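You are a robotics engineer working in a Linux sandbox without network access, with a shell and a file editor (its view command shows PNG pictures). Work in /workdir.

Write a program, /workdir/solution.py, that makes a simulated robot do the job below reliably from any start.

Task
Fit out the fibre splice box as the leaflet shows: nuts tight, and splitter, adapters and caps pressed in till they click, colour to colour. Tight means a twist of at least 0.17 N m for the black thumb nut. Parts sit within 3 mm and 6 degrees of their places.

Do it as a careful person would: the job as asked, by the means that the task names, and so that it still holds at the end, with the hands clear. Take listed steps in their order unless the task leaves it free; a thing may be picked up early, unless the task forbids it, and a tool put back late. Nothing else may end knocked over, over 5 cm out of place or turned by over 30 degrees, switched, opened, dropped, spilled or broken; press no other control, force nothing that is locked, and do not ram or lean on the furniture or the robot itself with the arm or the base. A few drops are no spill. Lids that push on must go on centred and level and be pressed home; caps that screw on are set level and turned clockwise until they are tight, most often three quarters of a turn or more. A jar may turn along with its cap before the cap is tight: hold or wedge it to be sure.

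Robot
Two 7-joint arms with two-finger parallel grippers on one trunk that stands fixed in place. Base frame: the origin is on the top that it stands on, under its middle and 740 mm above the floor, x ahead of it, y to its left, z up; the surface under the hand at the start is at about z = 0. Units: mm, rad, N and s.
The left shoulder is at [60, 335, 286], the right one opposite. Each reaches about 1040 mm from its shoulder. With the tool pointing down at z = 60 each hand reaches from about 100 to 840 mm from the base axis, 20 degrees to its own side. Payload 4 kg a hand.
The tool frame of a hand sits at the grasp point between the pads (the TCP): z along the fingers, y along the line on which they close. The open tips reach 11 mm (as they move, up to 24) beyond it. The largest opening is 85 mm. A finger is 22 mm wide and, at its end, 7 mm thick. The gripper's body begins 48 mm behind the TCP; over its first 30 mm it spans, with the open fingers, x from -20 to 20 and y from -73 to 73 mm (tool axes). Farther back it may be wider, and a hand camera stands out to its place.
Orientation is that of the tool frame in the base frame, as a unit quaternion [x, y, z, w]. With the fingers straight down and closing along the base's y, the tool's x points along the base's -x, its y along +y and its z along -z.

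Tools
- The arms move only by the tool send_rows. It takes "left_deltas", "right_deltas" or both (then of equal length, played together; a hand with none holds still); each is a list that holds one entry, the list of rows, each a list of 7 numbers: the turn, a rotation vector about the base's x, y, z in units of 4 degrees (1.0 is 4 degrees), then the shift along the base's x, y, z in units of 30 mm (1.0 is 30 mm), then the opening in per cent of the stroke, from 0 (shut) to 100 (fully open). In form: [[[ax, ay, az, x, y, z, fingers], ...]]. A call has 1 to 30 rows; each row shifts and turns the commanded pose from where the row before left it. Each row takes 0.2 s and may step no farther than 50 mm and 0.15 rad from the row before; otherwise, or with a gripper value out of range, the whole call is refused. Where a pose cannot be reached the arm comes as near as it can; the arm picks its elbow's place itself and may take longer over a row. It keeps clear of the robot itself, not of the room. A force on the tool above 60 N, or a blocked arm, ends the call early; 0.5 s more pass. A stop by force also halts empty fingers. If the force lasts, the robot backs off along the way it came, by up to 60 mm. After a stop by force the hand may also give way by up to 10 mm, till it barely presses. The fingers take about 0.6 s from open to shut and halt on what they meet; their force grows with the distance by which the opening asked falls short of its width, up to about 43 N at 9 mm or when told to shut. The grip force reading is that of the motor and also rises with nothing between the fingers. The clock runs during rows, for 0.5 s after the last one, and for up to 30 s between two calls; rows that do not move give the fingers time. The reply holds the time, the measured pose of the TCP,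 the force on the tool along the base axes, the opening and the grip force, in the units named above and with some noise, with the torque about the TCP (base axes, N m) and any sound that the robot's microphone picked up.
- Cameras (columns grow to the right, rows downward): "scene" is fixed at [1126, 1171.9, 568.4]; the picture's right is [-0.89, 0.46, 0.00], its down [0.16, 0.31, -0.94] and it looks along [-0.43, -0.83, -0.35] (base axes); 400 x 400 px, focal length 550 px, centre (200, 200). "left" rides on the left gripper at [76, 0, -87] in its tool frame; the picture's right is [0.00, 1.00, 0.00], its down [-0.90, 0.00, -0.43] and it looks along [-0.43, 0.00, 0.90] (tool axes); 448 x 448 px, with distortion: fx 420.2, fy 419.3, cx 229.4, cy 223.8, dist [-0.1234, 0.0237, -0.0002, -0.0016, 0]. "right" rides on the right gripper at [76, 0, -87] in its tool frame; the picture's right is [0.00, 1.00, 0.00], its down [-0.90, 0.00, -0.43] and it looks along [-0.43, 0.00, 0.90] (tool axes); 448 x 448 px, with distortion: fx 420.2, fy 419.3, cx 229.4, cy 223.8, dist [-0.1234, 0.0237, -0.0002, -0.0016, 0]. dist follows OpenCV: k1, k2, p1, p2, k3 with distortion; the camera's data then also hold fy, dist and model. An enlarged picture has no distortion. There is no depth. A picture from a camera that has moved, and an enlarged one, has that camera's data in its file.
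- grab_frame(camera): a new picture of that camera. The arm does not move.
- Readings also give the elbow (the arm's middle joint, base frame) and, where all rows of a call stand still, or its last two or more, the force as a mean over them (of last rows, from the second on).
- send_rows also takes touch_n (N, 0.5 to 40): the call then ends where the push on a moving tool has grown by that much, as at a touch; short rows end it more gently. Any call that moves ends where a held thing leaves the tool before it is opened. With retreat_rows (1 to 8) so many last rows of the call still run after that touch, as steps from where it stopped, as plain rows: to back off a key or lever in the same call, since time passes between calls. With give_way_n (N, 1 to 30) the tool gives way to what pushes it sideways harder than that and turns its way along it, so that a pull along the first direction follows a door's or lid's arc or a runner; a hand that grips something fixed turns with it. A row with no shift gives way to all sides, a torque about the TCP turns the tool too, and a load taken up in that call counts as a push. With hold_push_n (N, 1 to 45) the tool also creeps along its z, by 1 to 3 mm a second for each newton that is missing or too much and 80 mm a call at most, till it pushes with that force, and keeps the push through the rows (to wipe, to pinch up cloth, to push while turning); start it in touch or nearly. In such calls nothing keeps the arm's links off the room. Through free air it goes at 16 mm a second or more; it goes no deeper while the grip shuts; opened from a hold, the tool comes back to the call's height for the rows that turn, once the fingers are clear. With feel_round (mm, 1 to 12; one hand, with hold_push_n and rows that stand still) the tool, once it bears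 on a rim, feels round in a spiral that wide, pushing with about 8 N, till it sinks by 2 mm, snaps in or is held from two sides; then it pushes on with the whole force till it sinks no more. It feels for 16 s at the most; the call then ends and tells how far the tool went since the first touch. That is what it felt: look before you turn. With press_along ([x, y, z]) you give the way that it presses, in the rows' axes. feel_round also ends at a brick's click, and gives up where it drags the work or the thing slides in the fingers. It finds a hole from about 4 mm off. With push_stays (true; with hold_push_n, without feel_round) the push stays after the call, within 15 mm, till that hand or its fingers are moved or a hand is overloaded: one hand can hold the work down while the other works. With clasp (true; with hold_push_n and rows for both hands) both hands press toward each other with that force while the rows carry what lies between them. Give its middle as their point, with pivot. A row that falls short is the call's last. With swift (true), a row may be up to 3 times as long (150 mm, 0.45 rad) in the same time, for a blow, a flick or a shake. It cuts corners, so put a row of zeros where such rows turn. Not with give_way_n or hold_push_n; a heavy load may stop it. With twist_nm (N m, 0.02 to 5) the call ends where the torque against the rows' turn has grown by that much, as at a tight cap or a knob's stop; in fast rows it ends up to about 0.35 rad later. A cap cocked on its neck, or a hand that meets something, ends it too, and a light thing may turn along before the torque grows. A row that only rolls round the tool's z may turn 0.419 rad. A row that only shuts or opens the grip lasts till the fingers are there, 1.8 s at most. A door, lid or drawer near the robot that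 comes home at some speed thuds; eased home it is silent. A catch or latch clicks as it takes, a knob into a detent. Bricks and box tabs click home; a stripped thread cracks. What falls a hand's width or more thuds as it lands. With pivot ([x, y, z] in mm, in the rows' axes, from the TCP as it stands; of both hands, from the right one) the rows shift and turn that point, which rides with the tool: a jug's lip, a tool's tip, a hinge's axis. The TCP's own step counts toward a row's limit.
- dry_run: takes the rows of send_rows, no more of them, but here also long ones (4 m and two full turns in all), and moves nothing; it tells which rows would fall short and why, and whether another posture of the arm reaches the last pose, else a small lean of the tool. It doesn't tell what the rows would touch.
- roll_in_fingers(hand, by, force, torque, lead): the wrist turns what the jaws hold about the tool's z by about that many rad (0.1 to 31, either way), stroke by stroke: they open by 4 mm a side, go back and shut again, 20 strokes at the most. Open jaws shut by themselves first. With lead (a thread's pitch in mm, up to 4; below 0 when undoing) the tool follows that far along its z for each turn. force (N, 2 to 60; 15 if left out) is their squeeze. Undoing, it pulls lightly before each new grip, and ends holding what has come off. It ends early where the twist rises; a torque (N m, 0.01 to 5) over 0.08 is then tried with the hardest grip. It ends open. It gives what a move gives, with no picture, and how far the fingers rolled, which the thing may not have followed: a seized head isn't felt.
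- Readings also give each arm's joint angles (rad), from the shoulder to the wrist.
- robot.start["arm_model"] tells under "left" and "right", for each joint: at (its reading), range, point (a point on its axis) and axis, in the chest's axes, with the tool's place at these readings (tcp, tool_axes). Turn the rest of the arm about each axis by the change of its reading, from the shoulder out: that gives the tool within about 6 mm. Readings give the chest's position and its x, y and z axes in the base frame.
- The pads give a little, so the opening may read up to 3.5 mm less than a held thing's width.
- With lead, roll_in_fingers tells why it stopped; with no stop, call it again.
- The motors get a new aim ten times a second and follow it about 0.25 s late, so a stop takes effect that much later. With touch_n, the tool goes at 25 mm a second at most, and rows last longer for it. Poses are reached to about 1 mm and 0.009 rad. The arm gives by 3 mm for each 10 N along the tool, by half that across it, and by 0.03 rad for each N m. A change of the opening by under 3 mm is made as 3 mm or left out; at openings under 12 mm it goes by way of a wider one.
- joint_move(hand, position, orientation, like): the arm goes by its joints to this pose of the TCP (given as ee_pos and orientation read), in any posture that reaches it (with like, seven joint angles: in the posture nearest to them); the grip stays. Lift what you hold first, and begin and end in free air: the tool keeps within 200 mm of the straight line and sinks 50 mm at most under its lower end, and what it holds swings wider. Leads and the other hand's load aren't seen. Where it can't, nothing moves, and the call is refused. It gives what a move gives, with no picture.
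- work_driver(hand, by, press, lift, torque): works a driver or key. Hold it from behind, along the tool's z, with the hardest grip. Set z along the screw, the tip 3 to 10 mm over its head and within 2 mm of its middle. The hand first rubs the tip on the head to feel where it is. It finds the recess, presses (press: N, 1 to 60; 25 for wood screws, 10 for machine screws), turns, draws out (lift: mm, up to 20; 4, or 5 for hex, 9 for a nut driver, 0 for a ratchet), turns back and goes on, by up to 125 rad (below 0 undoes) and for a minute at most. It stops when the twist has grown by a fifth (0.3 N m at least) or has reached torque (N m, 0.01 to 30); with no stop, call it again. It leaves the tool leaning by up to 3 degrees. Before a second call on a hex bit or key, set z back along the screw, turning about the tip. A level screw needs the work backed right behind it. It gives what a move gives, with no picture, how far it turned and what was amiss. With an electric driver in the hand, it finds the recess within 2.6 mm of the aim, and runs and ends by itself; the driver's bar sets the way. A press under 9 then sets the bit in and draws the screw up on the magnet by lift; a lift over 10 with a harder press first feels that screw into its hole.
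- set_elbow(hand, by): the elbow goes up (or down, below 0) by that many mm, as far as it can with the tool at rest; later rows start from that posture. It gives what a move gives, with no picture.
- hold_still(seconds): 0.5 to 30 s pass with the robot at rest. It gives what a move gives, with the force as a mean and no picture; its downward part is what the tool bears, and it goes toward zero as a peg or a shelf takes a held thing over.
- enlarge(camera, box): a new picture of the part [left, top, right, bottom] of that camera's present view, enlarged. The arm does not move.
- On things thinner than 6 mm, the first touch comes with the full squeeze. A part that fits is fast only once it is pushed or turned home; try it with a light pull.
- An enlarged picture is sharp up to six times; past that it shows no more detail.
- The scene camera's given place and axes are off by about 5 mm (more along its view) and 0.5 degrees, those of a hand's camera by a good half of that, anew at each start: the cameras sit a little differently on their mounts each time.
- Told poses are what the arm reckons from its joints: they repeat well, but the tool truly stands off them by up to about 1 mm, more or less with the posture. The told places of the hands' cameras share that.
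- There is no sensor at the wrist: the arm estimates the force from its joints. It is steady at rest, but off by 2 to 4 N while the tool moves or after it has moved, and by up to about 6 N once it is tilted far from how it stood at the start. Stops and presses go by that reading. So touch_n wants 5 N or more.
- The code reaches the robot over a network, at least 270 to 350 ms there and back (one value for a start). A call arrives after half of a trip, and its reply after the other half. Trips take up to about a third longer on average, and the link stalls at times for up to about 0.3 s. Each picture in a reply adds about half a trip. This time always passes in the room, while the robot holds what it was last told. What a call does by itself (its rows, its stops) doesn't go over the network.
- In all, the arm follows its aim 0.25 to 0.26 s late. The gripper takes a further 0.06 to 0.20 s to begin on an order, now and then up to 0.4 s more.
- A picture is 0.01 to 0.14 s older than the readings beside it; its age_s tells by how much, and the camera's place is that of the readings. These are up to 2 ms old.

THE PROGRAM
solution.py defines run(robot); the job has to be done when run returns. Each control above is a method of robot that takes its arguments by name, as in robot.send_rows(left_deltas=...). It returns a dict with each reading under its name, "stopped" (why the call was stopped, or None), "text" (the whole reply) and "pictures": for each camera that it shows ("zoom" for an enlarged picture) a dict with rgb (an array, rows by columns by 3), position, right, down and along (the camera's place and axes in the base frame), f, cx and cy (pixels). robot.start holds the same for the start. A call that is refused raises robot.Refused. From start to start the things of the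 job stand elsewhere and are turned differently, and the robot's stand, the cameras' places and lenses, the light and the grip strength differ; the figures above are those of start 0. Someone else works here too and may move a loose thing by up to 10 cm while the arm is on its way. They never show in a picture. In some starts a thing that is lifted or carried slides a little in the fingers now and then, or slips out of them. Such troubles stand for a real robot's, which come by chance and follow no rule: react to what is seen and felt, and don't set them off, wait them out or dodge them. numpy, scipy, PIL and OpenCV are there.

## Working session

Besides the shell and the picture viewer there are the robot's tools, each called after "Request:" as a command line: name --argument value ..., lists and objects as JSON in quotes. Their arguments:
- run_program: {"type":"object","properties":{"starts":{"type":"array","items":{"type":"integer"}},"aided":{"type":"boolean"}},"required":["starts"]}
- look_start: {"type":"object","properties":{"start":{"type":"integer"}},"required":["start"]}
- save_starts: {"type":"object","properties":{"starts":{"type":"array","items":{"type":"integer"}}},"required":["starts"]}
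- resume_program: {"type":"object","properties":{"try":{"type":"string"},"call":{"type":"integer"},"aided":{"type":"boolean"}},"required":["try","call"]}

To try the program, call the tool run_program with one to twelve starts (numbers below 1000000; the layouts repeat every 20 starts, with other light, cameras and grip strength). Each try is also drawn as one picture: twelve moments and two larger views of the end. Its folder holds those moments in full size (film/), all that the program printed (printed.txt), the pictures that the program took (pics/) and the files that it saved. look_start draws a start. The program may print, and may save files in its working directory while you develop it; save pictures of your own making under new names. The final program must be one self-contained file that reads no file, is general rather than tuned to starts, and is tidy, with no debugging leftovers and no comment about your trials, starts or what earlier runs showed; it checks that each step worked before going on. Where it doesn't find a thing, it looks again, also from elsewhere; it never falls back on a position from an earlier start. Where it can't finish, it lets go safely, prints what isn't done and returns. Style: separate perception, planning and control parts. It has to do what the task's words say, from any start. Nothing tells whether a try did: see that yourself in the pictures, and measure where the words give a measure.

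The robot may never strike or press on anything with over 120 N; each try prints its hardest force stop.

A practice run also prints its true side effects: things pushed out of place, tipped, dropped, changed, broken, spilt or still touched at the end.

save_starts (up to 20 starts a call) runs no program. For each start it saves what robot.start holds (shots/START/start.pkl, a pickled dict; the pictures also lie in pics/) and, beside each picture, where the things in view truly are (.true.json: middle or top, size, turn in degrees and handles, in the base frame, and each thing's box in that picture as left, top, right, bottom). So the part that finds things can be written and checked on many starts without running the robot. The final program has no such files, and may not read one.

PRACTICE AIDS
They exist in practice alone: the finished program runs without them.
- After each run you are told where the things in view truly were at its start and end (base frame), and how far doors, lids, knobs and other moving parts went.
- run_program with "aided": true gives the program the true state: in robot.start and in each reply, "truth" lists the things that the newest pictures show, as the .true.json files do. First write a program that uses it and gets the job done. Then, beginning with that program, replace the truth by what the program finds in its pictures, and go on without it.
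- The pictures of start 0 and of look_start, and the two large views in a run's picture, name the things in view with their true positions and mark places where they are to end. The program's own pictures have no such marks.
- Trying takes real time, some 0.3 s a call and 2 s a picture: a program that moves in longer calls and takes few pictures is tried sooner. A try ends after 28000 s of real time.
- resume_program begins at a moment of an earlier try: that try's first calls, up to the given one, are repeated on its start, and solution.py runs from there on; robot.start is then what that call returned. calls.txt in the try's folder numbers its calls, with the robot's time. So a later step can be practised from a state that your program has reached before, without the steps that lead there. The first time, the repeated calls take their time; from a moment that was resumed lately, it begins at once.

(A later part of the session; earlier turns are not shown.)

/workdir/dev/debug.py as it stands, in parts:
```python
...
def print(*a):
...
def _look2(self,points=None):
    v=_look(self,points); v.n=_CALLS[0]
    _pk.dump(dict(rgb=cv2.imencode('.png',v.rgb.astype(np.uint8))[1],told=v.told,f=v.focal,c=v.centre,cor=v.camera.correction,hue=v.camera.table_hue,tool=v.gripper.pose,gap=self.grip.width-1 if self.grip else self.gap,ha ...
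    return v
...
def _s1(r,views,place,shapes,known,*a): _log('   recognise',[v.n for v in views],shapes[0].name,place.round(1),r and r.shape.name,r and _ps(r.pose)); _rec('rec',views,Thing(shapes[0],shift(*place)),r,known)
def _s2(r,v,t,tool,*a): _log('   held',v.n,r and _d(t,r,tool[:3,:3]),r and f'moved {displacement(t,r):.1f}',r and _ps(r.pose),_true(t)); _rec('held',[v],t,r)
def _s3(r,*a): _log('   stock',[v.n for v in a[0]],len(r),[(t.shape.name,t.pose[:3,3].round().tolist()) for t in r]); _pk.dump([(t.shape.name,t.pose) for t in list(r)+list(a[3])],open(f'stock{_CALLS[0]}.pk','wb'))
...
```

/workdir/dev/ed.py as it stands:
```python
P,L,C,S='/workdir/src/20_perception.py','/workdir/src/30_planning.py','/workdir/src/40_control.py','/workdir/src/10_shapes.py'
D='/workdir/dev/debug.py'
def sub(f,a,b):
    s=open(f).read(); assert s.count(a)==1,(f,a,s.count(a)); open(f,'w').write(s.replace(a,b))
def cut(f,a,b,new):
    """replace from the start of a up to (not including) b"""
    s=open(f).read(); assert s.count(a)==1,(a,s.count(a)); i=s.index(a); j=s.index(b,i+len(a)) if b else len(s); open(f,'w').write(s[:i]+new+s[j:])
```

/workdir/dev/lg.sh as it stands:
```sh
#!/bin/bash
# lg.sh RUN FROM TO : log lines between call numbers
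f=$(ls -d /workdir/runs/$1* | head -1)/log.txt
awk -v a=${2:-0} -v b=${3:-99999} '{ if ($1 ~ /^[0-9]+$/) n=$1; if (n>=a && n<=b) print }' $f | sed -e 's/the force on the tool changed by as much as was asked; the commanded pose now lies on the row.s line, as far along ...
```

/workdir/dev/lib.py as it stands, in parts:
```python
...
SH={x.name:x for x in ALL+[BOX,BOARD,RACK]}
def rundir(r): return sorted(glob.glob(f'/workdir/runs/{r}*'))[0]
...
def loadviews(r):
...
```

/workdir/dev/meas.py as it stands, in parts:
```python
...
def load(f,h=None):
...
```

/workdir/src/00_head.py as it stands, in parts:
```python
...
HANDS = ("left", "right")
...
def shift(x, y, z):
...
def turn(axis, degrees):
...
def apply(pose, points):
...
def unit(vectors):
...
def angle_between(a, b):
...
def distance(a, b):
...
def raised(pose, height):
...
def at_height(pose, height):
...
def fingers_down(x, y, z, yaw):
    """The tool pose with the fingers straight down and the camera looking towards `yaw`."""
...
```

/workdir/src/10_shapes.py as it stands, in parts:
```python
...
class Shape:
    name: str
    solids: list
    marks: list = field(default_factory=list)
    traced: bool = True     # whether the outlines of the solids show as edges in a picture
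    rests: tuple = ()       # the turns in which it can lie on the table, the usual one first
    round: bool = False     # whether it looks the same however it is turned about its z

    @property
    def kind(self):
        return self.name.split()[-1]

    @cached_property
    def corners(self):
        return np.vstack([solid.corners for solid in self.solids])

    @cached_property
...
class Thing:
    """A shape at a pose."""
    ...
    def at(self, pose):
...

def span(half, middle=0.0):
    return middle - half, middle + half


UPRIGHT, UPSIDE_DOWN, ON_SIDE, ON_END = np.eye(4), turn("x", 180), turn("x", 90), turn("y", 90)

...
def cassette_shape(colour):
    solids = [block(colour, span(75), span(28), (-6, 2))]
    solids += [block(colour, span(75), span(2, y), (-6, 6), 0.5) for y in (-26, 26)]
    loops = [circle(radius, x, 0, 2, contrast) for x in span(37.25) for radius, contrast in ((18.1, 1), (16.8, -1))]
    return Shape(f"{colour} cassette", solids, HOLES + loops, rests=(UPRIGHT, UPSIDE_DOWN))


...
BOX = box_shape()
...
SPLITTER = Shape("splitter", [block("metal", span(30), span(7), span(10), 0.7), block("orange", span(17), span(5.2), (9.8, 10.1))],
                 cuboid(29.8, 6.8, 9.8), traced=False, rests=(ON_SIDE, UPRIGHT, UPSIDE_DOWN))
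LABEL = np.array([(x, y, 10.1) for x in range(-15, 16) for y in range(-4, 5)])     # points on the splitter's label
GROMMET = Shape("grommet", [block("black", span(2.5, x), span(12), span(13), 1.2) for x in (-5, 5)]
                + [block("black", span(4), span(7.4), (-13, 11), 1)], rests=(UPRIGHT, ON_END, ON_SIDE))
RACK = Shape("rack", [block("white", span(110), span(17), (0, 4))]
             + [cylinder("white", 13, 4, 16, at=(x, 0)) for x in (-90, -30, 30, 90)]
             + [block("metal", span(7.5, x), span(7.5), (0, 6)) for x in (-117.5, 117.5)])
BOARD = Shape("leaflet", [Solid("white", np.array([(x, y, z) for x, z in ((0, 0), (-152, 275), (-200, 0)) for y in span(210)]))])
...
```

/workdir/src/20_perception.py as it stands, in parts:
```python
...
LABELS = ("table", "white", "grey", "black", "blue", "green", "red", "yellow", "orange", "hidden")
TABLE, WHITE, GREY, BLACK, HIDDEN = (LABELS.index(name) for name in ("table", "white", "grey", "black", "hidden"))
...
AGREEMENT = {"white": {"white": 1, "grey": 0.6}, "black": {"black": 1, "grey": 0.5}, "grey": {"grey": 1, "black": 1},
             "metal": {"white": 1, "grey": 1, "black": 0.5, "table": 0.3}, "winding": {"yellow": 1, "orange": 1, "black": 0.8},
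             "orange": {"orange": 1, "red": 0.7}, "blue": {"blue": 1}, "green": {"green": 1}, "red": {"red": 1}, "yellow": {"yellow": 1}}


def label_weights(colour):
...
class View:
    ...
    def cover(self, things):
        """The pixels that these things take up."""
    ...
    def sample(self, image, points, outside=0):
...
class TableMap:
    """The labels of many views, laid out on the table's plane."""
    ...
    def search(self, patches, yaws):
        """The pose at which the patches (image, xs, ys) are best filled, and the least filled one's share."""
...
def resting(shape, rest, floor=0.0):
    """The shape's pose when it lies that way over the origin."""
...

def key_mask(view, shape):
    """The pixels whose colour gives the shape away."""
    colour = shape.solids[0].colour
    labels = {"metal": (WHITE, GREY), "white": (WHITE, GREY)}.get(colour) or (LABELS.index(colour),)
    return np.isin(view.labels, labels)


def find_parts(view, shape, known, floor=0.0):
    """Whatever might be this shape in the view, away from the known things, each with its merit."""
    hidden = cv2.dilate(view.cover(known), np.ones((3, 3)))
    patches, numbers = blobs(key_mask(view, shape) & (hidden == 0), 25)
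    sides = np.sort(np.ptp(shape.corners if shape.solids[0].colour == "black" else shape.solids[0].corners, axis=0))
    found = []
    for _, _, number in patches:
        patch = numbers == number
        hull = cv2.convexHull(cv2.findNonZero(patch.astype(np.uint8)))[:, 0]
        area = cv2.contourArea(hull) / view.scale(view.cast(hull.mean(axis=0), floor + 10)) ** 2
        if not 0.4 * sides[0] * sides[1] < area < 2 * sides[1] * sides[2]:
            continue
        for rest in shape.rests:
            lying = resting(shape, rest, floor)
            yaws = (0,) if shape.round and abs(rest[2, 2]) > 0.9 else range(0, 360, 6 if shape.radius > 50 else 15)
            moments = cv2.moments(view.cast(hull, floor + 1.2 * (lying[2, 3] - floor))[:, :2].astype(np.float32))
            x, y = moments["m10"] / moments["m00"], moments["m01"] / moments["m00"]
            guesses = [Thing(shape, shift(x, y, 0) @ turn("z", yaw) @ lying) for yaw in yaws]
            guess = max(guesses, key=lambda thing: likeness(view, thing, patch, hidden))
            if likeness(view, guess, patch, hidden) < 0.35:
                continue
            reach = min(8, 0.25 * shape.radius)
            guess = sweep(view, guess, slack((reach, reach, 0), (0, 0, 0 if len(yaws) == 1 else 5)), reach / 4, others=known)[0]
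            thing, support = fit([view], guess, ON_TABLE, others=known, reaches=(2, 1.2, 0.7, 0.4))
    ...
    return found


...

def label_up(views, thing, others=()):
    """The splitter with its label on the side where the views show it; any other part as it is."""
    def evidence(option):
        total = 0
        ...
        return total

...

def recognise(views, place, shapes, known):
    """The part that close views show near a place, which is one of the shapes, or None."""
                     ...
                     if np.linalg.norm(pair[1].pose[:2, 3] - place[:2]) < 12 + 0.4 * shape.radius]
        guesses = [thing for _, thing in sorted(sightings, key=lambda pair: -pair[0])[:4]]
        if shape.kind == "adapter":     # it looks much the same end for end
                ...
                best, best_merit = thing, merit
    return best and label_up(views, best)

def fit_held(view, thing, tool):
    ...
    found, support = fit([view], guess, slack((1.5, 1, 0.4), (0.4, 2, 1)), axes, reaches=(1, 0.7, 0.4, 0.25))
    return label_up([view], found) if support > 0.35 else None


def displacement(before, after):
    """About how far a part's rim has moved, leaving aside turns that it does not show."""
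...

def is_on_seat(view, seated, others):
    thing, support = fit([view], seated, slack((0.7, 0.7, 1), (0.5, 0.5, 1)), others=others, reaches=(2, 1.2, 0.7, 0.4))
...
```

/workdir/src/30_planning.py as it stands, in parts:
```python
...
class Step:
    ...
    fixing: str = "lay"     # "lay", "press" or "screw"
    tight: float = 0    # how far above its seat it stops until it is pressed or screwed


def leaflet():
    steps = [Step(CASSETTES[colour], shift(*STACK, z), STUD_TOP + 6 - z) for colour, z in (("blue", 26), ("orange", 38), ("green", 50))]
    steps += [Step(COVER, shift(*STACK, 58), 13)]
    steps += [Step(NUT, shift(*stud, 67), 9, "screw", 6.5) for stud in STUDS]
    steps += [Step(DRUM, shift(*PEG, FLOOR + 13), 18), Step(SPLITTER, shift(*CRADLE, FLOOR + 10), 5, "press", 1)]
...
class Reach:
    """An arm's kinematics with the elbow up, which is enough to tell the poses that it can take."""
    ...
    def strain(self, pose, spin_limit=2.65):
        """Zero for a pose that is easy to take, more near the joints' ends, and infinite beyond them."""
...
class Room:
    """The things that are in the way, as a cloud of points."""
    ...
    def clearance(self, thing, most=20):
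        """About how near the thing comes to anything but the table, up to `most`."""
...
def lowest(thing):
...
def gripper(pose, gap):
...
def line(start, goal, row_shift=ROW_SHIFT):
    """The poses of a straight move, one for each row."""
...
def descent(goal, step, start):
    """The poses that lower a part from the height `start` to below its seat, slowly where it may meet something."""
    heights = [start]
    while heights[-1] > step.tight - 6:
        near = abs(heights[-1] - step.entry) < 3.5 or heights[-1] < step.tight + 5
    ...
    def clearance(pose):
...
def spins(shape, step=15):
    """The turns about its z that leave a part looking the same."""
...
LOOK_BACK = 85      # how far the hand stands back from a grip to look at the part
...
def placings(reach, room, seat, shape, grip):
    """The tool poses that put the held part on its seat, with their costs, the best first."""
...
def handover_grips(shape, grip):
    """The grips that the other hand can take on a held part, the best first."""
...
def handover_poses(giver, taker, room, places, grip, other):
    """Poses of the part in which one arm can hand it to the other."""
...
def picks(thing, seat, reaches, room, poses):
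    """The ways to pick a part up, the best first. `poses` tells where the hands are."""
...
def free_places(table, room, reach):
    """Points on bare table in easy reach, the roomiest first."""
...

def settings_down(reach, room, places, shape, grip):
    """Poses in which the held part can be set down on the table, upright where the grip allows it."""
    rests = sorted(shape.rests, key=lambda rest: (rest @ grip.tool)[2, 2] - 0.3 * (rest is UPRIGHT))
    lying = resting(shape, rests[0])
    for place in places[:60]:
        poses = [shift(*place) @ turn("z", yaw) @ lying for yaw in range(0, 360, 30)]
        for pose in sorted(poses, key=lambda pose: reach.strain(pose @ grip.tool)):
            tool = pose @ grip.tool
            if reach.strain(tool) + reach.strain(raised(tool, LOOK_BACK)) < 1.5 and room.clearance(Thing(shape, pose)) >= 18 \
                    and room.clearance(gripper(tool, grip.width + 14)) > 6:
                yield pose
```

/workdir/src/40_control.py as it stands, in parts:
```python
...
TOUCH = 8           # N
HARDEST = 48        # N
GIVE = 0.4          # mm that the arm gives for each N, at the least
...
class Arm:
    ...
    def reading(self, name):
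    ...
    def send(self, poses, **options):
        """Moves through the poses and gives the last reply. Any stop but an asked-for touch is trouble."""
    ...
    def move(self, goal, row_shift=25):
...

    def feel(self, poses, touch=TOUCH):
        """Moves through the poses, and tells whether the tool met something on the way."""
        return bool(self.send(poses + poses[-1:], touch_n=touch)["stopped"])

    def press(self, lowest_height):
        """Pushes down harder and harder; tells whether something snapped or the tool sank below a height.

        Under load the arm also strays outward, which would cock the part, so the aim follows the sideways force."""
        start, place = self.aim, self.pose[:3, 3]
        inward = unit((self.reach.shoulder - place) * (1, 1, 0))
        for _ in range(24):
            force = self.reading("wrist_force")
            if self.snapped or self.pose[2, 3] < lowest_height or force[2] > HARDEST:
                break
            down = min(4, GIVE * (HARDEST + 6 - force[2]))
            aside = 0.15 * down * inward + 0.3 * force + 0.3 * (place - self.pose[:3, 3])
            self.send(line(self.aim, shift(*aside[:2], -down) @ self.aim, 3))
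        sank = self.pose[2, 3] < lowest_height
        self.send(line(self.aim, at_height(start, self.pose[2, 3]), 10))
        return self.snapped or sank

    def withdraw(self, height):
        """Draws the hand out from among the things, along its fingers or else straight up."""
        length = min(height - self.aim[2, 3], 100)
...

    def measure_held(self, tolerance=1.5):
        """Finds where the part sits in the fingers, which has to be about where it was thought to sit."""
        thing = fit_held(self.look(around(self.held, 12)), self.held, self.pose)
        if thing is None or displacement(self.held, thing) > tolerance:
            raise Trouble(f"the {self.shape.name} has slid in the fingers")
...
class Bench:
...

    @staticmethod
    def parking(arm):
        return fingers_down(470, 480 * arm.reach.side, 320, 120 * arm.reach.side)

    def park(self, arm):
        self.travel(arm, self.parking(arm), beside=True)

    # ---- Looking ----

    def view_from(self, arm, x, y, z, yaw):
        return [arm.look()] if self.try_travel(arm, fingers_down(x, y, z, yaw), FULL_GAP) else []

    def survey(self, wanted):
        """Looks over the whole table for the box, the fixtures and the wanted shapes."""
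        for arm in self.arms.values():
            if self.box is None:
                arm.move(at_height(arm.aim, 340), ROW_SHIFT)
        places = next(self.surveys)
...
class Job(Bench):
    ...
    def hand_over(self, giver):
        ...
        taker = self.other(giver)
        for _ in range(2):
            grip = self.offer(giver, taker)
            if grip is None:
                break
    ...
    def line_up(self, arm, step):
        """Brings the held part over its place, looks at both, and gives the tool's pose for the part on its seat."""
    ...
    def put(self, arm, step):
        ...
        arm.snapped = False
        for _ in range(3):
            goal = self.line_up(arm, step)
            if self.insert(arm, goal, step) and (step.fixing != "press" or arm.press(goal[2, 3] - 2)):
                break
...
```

```bash
cd /workdir && python3 - <<'E'
import re,glob
import numpy as np
for f in sorted(glob.glob('runs/019*/log.txt')):
    L=open(f).read().split('\n'); out=[]
    seg=[]
    for l in L:
        if l.startswith('##   DONE'):
            name=l.split('DONE ')[1].rsplit(' ',1)[0]
            if name.split()[-1] in('splitter','adapter','cap'):
                rows=[x for x in seg if re.match(r'\d+ \d+s',x)]
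                k=[i for i,x in enumerate(rows) if 'snap' in x]
                def Fz(x): return float(re.search(r'F \[(.*?)\]',x).group(1).split(',')[2])
                def gap(x): return float(re.search(r'gap (\S+)',x).group(1))
                if k: i=k[-1]; out.append(f"{name.split()[-1][:3]}{'*' if gap(rows[i])<1 else ''}:{Fz(rows[i-1]):.0f}/{Fz(rows[i]):.0f}")
                else: out.append(name+' nosnap')
            seg=[]
        else: seg.append(l)
    print(f[9:16],' '.join(out))
E
f(){ W=170 dev/lg.sh $1 $2 $3 | grep -v "err \|fit fit_held" | sed -e 's/ {.touch_n.: / T/' -e 's/ gap / g/' | cut -c1-150; }; f 019_start27 386 402
```

```text
start21 spl:22/26 ada:22/20 ada:12/16 ada:11/13 ada:14/13 cap:10/18 cap:14/19 cap:26/31 cap:23/26
start22 
start23 spl:23/27 ada:22/21 ada:26/25 ada:19/18 ada:23/21 cap:19/22 cap:16/19 cap:11/15 cap:18/21
start26 spl:19/24 ada:13/12 ada:12/12 ada:17/16 ada:11/12 cap:21/26 cap:23/28 cap:18/23 cap:24/29
start27 spl:3/0 ada:24/22 ada:21/24 ada:9/11 ada:18/17 cap:11/14 cap*:19/24 cap:13/16 cap:15/21
start28 spl:20/26 ada:13/14 ada:22/22 ada:13/15 ada:15/14 cap:10/14 cap:16/22 cap:22/26 cap:12/16
start31 spl:11/16 ada:14/19 ada:21/19 ada:17/18 ada:23/24 cap:15/20 cap:10/14 cap:13/19 cap:16/20
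start32 spl:15/20 ada:13/13 ada:26/25 ada:8/11 ada:10/10 cap:16/19 cap:18/21 cap:12/14 cap:10/15
start35 spl:18/21 ada:19/18 ada:18/17 ada:23/22 ada:16/14 cap:14/19 cap:22/25 cap:18/20 cap:20/22
start36 
start37 
start39 
386 958s r 18  [482.8, 19.9, 125.1] F [0.1, 2.4, -1.4] g60.1 29.0
   held 387 [0.1 0.2 0.1] [ 0.1 -0.1 -0.2] moved 0.3 (483.7,18.7,106.8 y85.0 z[ 0. -0.  1.]) []
     fit measure_box 388 [ 0.4 -0.6 -0.1] [ 0.  -0.  -0.2] support 0.95 
389 961s r 5  [483.0, 19.5, 43.0] F [-0.9, 0.5, -0.4] g60.1 28.4
390 964s r 9 T8} [483.6, 18.6, 38.1] F [-0.4, 0.5, -0.8] g60.1 28.5 stopped in row 7: TOUCH
391 966s r 7 T12.0} [483.4, 18.6, 38.0] F [-0.5, 0.5, -1.0] g60.1 29.4 stopped in row 6: TOUCH
392 967s r 2  [483.2, 18.5, 43.0] F [1.1, 0.6, -2.3] g60.1 28.9
393 969s r 9 T8} [483.5, 18.3, 37.6] F [1.6, -0.1, -0.6] g60.1 28.4 stopped in row 6: TOUCH
394 971s r 7 T12.0} [483.3, 18.5, 36.0] F [0.4, 0.3, 1.3] g60.1 28.9 stopped in row 7: TOUCH
395 973s r 2  [483.5, 18.5, 35.5] F [-1.4, -1.1, 6.8] g60.1 28.8
396 974s r 2  [483.5, 18.6, 35.2] F [-2.2, -1.6, 13.5] g60.1 28.3
397 975s r 2  [483.4, 18.5, 34.9] F [-2.0, -1.8, 19.6] g60.1 28.9
398 977s r 2  [483.4, 18.4, 34.7] F [-1.0, -1.3, 23.8] g60.1 28.7
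399 978s r 2  [483.6, 18.3, 30.7] F [-0.3, 0.4, 25.3] g60.1 29.1
400 979s r 2  [483.8, 18.3, 30.8] F [-0.1, 1.0, 3.1] g60.1 28.2
401 980s r 1  [483.7, 18.2, 29.7] F [1.4, 1.2, 0.4] g67.9 0.1 heard: snap
```

```bash
cd /workdir && f(){ W=170 dev/lg.sh $1 $2 $3 | grep -v "err \|fit fit_held" | sed -e 's/ {.touch_n.: / T/' -e 's/ gap / g/' | cut -c1-150; }; f 019_start26 418 445 | head -30; cat dev/t3.py
```

```text
420 1009s r 12  [490.1, -241.1, 82.7] F [-0.3, -1.7, -2.3] g60.0 37.7
421 1011s r 3  [490.1, -241.3, 47.6] F [-0.2, -2.2, -1.0] g60.0 37.7
422 1014s r 11 T6} [490.7, -241.5, 26.9] F [-0.4, -0.7, 1.2] g60.0 37.6 stopped in row 11: TOUCH
423 1015s r 1  [490.7, -241.5, 26.8] F [-0.2, -0.7, 0.9] g72.0 0.0
425 1017s r 4  [490.9, -242.9, 81.8] F [-0.8, -0.6, -1.8] g71.5 0.1
428 1020s r 4  [524.9, -240.1, 112.5] F [-0.5, -0.7, -1.1] g85.1 0.1
431 1022s r 4  [455.0, -240.1, 111.9] F [-1.1, -2.1, -1.2] g85.1 0.1
   recognise [429, 432] splitter [ 490. -240.   10.] None None
## Trying again: the splitter is not where it was.
434 1025s r 2  [455.2, -240.4, 125.4] F [0.1, -1.4, -1.3] g85.1 0.1
436 1031s r 21  [470.1, -480.0, 321.2] F [-1.6, -1.8, -1.0] g85.1 0.1
438 1034s l 11  [390.2, 99.8, 340.8] F [-0.2, -0.1, -0.3] g84.9 0.1
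441 1039s l 14  [339.6, 30.1, 340.3] F [-1.6, -0.6, -1.3] g85.1 0.1
444 1042s l 8  [590.0, 30.8, 340.2] F [1.2, 1.0, -1.2] g84.9 0.1
from t2 import *
SH={x.name:x for x in ALL+[BOX,BOARD,RACK]}
for s in map(int,sys.argv[1:]):
    st=[Thing(SH[n],p) for n,p in pickle.load(open(f'/tmp/stock{s}.pkl','rb'))]; start=pickle.load(open(f'../shots/{s}/start.pkl','rb'))
    R={h:Reach(start,h) for h in HANDS}; box=[t for t in st if t.shape is BOX][0]; poses={h:fingers_down(460,400*R[h].side,300,90*R[h].side) for h in HANDS}
    sv,tm,known=setup(s); o=[]; t0=time.time()
    for step in leaflet():
        t=[t for t in st if t.shape is step.shape and not hasattr(t,'done')][0]; st.remove(t); room=Room(st); seat=box.pose@step.seat
        pk=next(picks(t,seat,R,room,poses),None)
        if pk is None: o.append(f'{t.shape.name} NOPICK {ps(t.pose)}')
        else:
            lean=angle_between(pk.tool[:3,2],-Z); d=''
            if next(placings(R[pk.hand],room,seat,t.shape,pk.grip),None) is None:
                hg=handover_grips(t.shape,pk.grip); pl=free_places(tm,room,R[pk.hand]); oh=HANDS[1-HANDS.index(pk.hand)]
                if hg:
                    hp=next(handover_poses(R[pk.hand],R[oh],room,[p+(0,0,110) for p in pl[:40]],pk.grip,hg[0]),None)
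                    d='H' if hp is not None and next(placings(R[oh],room,seat,t.shape,hg[0]),None) else 'H-FAIL'
                    if t.shape is SPLITTER: o.append(f'station {hp is not None and hp[:3,3]}')
                else: d='R' if next(settings_down(R[pk.hand],room,pl,t.shape,pk.grip),None) is not None else 'R-FAIL'
            if lean>5 or d not in('','H') or pk.opening-pk.grip.width<10 or pk.grip.cost>0.4: o.append(f'{t.shape.name} {pk.hand[0]} lean{lean:.0f} w{pk.grip.width} play{pk.opening-pk.grip.width} {d}')
        n=Thing(t.shape,seat); n.done=1; st.append(n)
    print(s,round(time.time()-t0),o)
```

```bash
cd /workdir/dev && python3 - <<'E'
from ed import *
# faces
sub(S,'''    round: bool = False     # whether it looks the same however it is turned about its z
''','''    round: bool = False     # whether it looks the same however it is turned about its z
    face: tuple = None      # the colour and the points of what tells its top from its underside
''')
sub(S,'''def span(half, middle=0.0):''','''def patch(half_x, half_y, z):
    return np.array([(x, y, z) for x in range(-half_x, half_x + 1) for y in range(-half_y, half_y + 1)])


def span(half, middle=0.0):''')
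sub(S,'turn("x", 180), turn("x", 90)','turn("y", 180), turn("x", 90)')
sub(S,'HOLES + loops, rests=(UPRIGHT, UPSIDE_DOWN))','HOLES + loops, rests=(UPRIGHT, UPSIDE_DOWN, ON_SIDE), face=("splices", patch(14, 17, 4)))')
cut(S,'rests=(ON_SIDE, UPRIGHT, UPSIDE_DOWN))\nLABEL','GROMMET =','rests=(ON_SIDE, UPRIGHT, UPSIDE_DOWN), face=("orange", patch(15, 4, 10.1)))\n')
sub(P,'''"winding": {"yellow": 1, "orange": 1, "black": 0.8},
''','''"winding": {"yellow": 1, "orange": 1, "black": 0.8},
             "splices": {"white": 1, "grey": 1, "black": 1, "table": 1},
''')
cut(P,'def key_mask(','def find_parts(','''def key_mask(view, shape):
    """The pixels whose colour gives the shape away."""
    colour = shape.solids[0].colour
    names = {"metal": ("white", "grey", "orange"), "white": ("white", "grey")}.get(colour, (colour,))
    return np.isin(view.labels, [LABELS.index(name) for name in names])


''')
cut(P,'def label_up(','def recognise(','''def face_up(views, thing, others=()):
    """The thing itself, or the thing turned over if the views show its face on the other side."""
    def evidence(option):
        (colour, points), total = option.shape.face, 0
        for view in views:
            facing = unit(view.pose[:3, 3] - option.pose[:3, 3]) @ option.pose[:3, 2]
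            labels = view.sample(np.where(view.cover(others), HIDDEN, view.labels), apply(option.pose, points), HIDDEN)
            if facing > 0.08 and (labels != HIDDEN).sum() > 20:
                total += facing * (label_weights(colour)[labels[labels != HIDDEN]].mean() - 0.2)
        return total

    return max((thing, thing.at(thing.pose @ UPSIDE_DOWN)), key=evidence) if thing.shape.face else thing


''')
sub(P,'''        guesses = [thing for _, thing in sorted(''','''        guesses = [face_up(views, thing) for _, thing in sorted(''')
sub(P,'return best and label_up(views, best)','return best and face_up(views, best)')
sub(P,'label_up([view], found)','face_up([view], found)')
cut(P,'def displacement(','def is_on_seat','''def has_slid(before, after, tolerance):
    """Whether a part has moved by more than so many mm, or tipped by twice as many degrees."""
    tilt = angle_between(before.pose[:3, 2], after.pose[:3, 2])
    return distance(before.pose, after.pose) > tolerance or min(tilt, 180 - tilt) > 2 * tolerance


''')
sub(C,'label_up(','face_up(')
sub(C,'tolerance=1.5','tolerance=2.2')
sub(C,'displacement(self.held, thing) > tolerance','has_slid(self.held, thing, tolerance)')
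sub(D,"f'moved {displacement(t,r):.1f}'","f'moved {distance(t.pose,r.pose):.1f} {angle_between(t.pose[:3,2],r.pose[:3,2]):.1f}'")
sub(D,"cv2.imencode('.png',v.rgb.astype(np.uint8))","cv2.imencode('.jpg',v.rgb.astype(np.uint8),[cv2.IMWRITE_JPEG_QUALITY,98,cv2.IMWRITE_JPEG_SAMPLING_FACTOR,cv2.IMWRITE_JPEG_SAMPLING_FACTOR_444])")

# depth judgement
sub(L,'''    tight: float = 0    # how far above its seat it stops until it is pressed or screwed
''','''    tight: float = 0    # how far above its seat it stops until it is pressed or screwed

    @property
    def inside(self):
        """The height above its seat below which the part has surely found its way in."""
        return self.tight + np.clip(0.6 * (self.entry - self.tight), 2, 3.5)
''')
sub(L,'while heights[-1] > step.tight - 6:','while heights[-1] > step.tight - 9:')
cut(C,'    def feel(self','    def withdraw(','''    def feel(self, poses, touch=TOUCH):
        """Moves through the poses, and tells whether the tool met something on the way. It is left unloaded."""
        met = self.send(poses + poses[-1:], touch_n=touch)["stopped"]
        if not met and self.pose[2, 3] > self.aim[2, 3] + 3:
            met = self.send([at_height(self.aim, self.pose[2, 3])])
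        return bool(met)

    def press(self, lowest_height):
        """Pushes down harder and harder, until something snaps or the tool has sunk below a height.

        Under load the arm also strays outward, which would cock the part, so the aim follows the sideways force."""
        start, place = self.aim, self.pose[:3, 3]
        inward = unit((self.reach.shoulder - place) * (1, 1, 0))
        for _ in range(24):
            force = self.reading("wrist_force")
            if self.snapped or self.pose[2, 3] < lowest_height or force[2] > HARDEST:
                break
            down = min(4, GIVE * (HARDEST + 6 - force[2]))
            aside = 0.15 * down * inward + 0.3 * force + 0.3 * (place - self.pose[:3, 3])
            self.send(line(self.aim, shift(*aside[:2], -down) @ self.aim, 3))
        self.send(line(self.aim, at_height(start, self.pose[2, 3]), 10))

''')
cut(C,'    @staticmethod\n    def insert(','    @staticmethod\n    def screw_down','''    @staticmethod
    def insert(arm, goal, step):
        """Lowers the held part into its place, and presses it if that is its way; tells whether it has gone in."""
        for aside in ((0, 0), (1, 0), (-1, 0), (0, 1), (0, -1)):
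            target = shift(*aside, 0) @ goal
            arm.move(raised(target, step.entry + 4))
            for touch in (TOUCH, 1.5 * TOUCH):
                if not arm.feel(descent(target, step, arm.aim[2, 3] - goal[2, 3]), touch):
                    return False
                if arm.pose[2, 3] - goal[2, 3] < step.inside:
                    if step.fixing == "press":
                        arm.press(goal[2, 3] - 1.5)
                    return step.fixing != "press" or arm.snapped or arm.pose[2, 3] - goal[2, 3] < 2.5
                target = shift(*(goal - arm.pose)[:2, 3], 0) @ target
        return False

''')
sub(C,'''        for _ in range(3):
            goal = self.line_up(arm, step)
            if self.insert(arm, goal, step) and (step.fixing != "press" or arm.press(goal[2, 3] - 2)):''','''        for _ in range(2):
            goal = self.line_up(arm, step)
            if self.insert(arm, goal, step):''')

# setting down
cut(L,'def settings_down(',None,'''def settings_down(reach, room, places, shape, grip):
    """Poses in which the held part can be set down on the table, upright where the grip allows it."""
    rests = [(rest, spin) for rest in shape.rests for spin in spins(shape, 5)]
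    rest, spin = min(rests, key=lambda pair: (pair[0] @ pair[1] @ grip.tool)[2, 2] - 0.1 * (pair[0] is UPRIGHT))
    lying = resting(shape, rest @ spin)
    for place in places[:60]:
        poses = [shift(*place) @ turn("z", yaw) @ lying for yaw in range(0, 360, 30)]
        for pose in sorted(poses, key=lambda pose: reach.strain(pose @ grip.tool)):
            tool = pose @ grip.tool
            if reach.strain(tool) + reach.strain(raised(tool, LOOK_BACK)) < 1.5 and room.clearance(Thing(shape, pose)) >= 18 \\
                    and room.clearance(gripper(tool, grip.width + 14)) > 6:
                yield pose
''')
E
cat > t4.py <<'E'
from lib import *
# every shape in every rest: plan pick -> handover / set down until it can be placed
r='019_start28'; V=loadviews(r); sv=[v for n,v in V.items() if n<40][:10]; tm=TableMap(sv)
st=[Thing(SH[n],p) for n,p in pickle.load(open(glob.glob(rundir(r)+'/stock*.pk')[0],'rb'))]; start=pickle.load(open('../shots/8/start.pkl','rb'))
R={h:Reach(start,h) for h in HANDS}; box=[t for t in st if t.shape is BOX][0]; poses={h:fingers_down(460,400*R[h].side,300,90*R[h].side) for h in HANDS}
room=Room([t for t in st if t.shape in(BOX,BOARD,RACK)]); seen=set()
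for step in leaflet():
    if step.shape.kind in seen: continue
    seen.add(step.shape.kind); seat=box.pose@step.seat
    for k,rest in enumerate(step.shape.rests):
        out=[]
        for place,yaw in (((520,300),20),((520,300),110),((500,-280),200),((640,-250),290)):
            t=Thing(step.shape,shift(*place,0)@turn('z',yaw)@resting(step.shape,rest)); d=''
            for it in range(4):
                pk=next(picks(t,seat,R,room,poses),None)
                if pk is None: d+='nopick'; break
                h,g=pk.hand,pk.grip; d+=f'{h[0]}{g.width:.0f}'
                if next(placings(R[h],room,seat,t.shape,g),None): d+='!'; break
                oh=HANDS[1-HANDS.index(h)]; pl=free_places(tm,room,R[h])
                for hg in handover_grips(t.shape,g):
                    if next(handover_poses(R[h],R[oh],room,[p+(0,0,110) for p in pl[:40]]+[(480,0,200)],g,hg),None) is not None: h,g=oh,hg; d+=f'H{g.width:.0f}'; break
                if next(placings(R[h],room,seat,t.shape,g),None): d+='!'; break
                p=next(settings_down(R[h],room,free_places(tm,room,R[h]),t.shape,g),None)
                if p is None: d+='noroom'; break
                d+=f'D({lowest(gripper(p@g.tool,g.width)):.0f}) '; t=t.at(p)
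            out.append(d)
        print(step.shape.kind,k,rest[2,:3].round(),out,flush=True)
E
python3 t4.py
```

```text
cassette 0 [0. 0. 1.] ['l56!', 'l56!', 'r56!', 'r56!']
cassette 1 [-0.  0. -1.] ['l56D(2) l56D(2) l56D(2) l56D(2) ', 'l56D(2) l56D(2) l56D(2) l56D(2) ', 'r56D(2) r56D(2) r56D(2) r56D(2) ', 'r56D(2) r56D(2) r56D(2) r56D(2) ']
cassette 2 [0. 1. 0.] ['nopick', 'nopick', 'nopick', 'nopick']
cover 0 [0. 0. 1.] ['l12!', 'l12!', 'r12!', 'r12!']
nut 0 [0. 0. 1.] ['l24!', 'l24!', 'r24!', 'r24!']
nut 1 [0. 1. 0.] ['l24H24!', 'l24H24!', 'r24H24!', 'r24H24!']
drum 0 [0. 0. 1.] ['l44!', 'l44!', 'r44!', 'r44!']
drum 1 [0. 1. 0.] ['l44H44!', 'l44H44!', 'r44H44!', 'r44H44!']
splitter 0 [0. 1. 0.] ['l20H60!', 'l20H60!', 'r20H60!', 'r20H60!']
splitter 1 [0. 0. 1.] ['l60!', 'l60!', 'r60!', 'r60!']
splitter 2 [-0.  0. -1.] ['l14D(3) l14D(3) l14D(3) l14D(3) ', 'l14D(3) l14D(3) l14D(3) l14D(3) ', 'r14D(3) r14D(3) r14D(3) r14D(3) ', 'r14D(3) r14D(3) r14D(3) r14D(3) ']
grommet 0 [0. 0. 1.] ['l15!', 'l15!', 'r15!', 'r15!']
grommet 1 [-1.  0.  0.] ['l24H15!', 'l24H15!', 'r24H15!', 'r24H15!']
grommet 2 [0. 1. 0.] ['l15H15!', 'l15H15!', 'r15H15!', 'r15H15!']
adapter 0 [0. 1. 0.] ['l24H14!', 'l24H14!', 'r24H14!', 'r24H14!']
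adapter 1 [0. 0. 1.] ['l14!', 'l14!', 'r14!', 'r14!']
adapter 2 [-0.  0. -1.] ['l16D(24) l16D(24) l16D(24) l16D(24) ', 'l16D(24) l16D(24) l16D(24) l16D(24) ', 'r16D(24) r16D(24) r16D(24) r16D(24) ', 'r16D(24) r16D(24) r16D(24) r16D(24) ']
cap 0 [0. 0. 1.] ['l21!', 'l21!', 'r21!', 'r21!']
cap 1 [0. 1. 0.] ['l21H21!', 'l21H21!', 'r21H21!', 'r21H21!']
```

```bash
cd /workdir && ls && wc -l src/*.py
```

```text
dev
pics
runs
shots
solution.py
src
start0
   86 src/00_head.py
  213 src/10_shapes.py
  503 src/20_perception.py
  357 src/30_planning.py
  594 src/40_control.py
 1753 total
Run 019 (aided, 12 starts 21-39): 8 whole. Fail: 22,39 leaning cassette picks; 36 splitter slid + force stops in recover; 37 splitter dropped, not found. Files >40MB get lost on restart.
```

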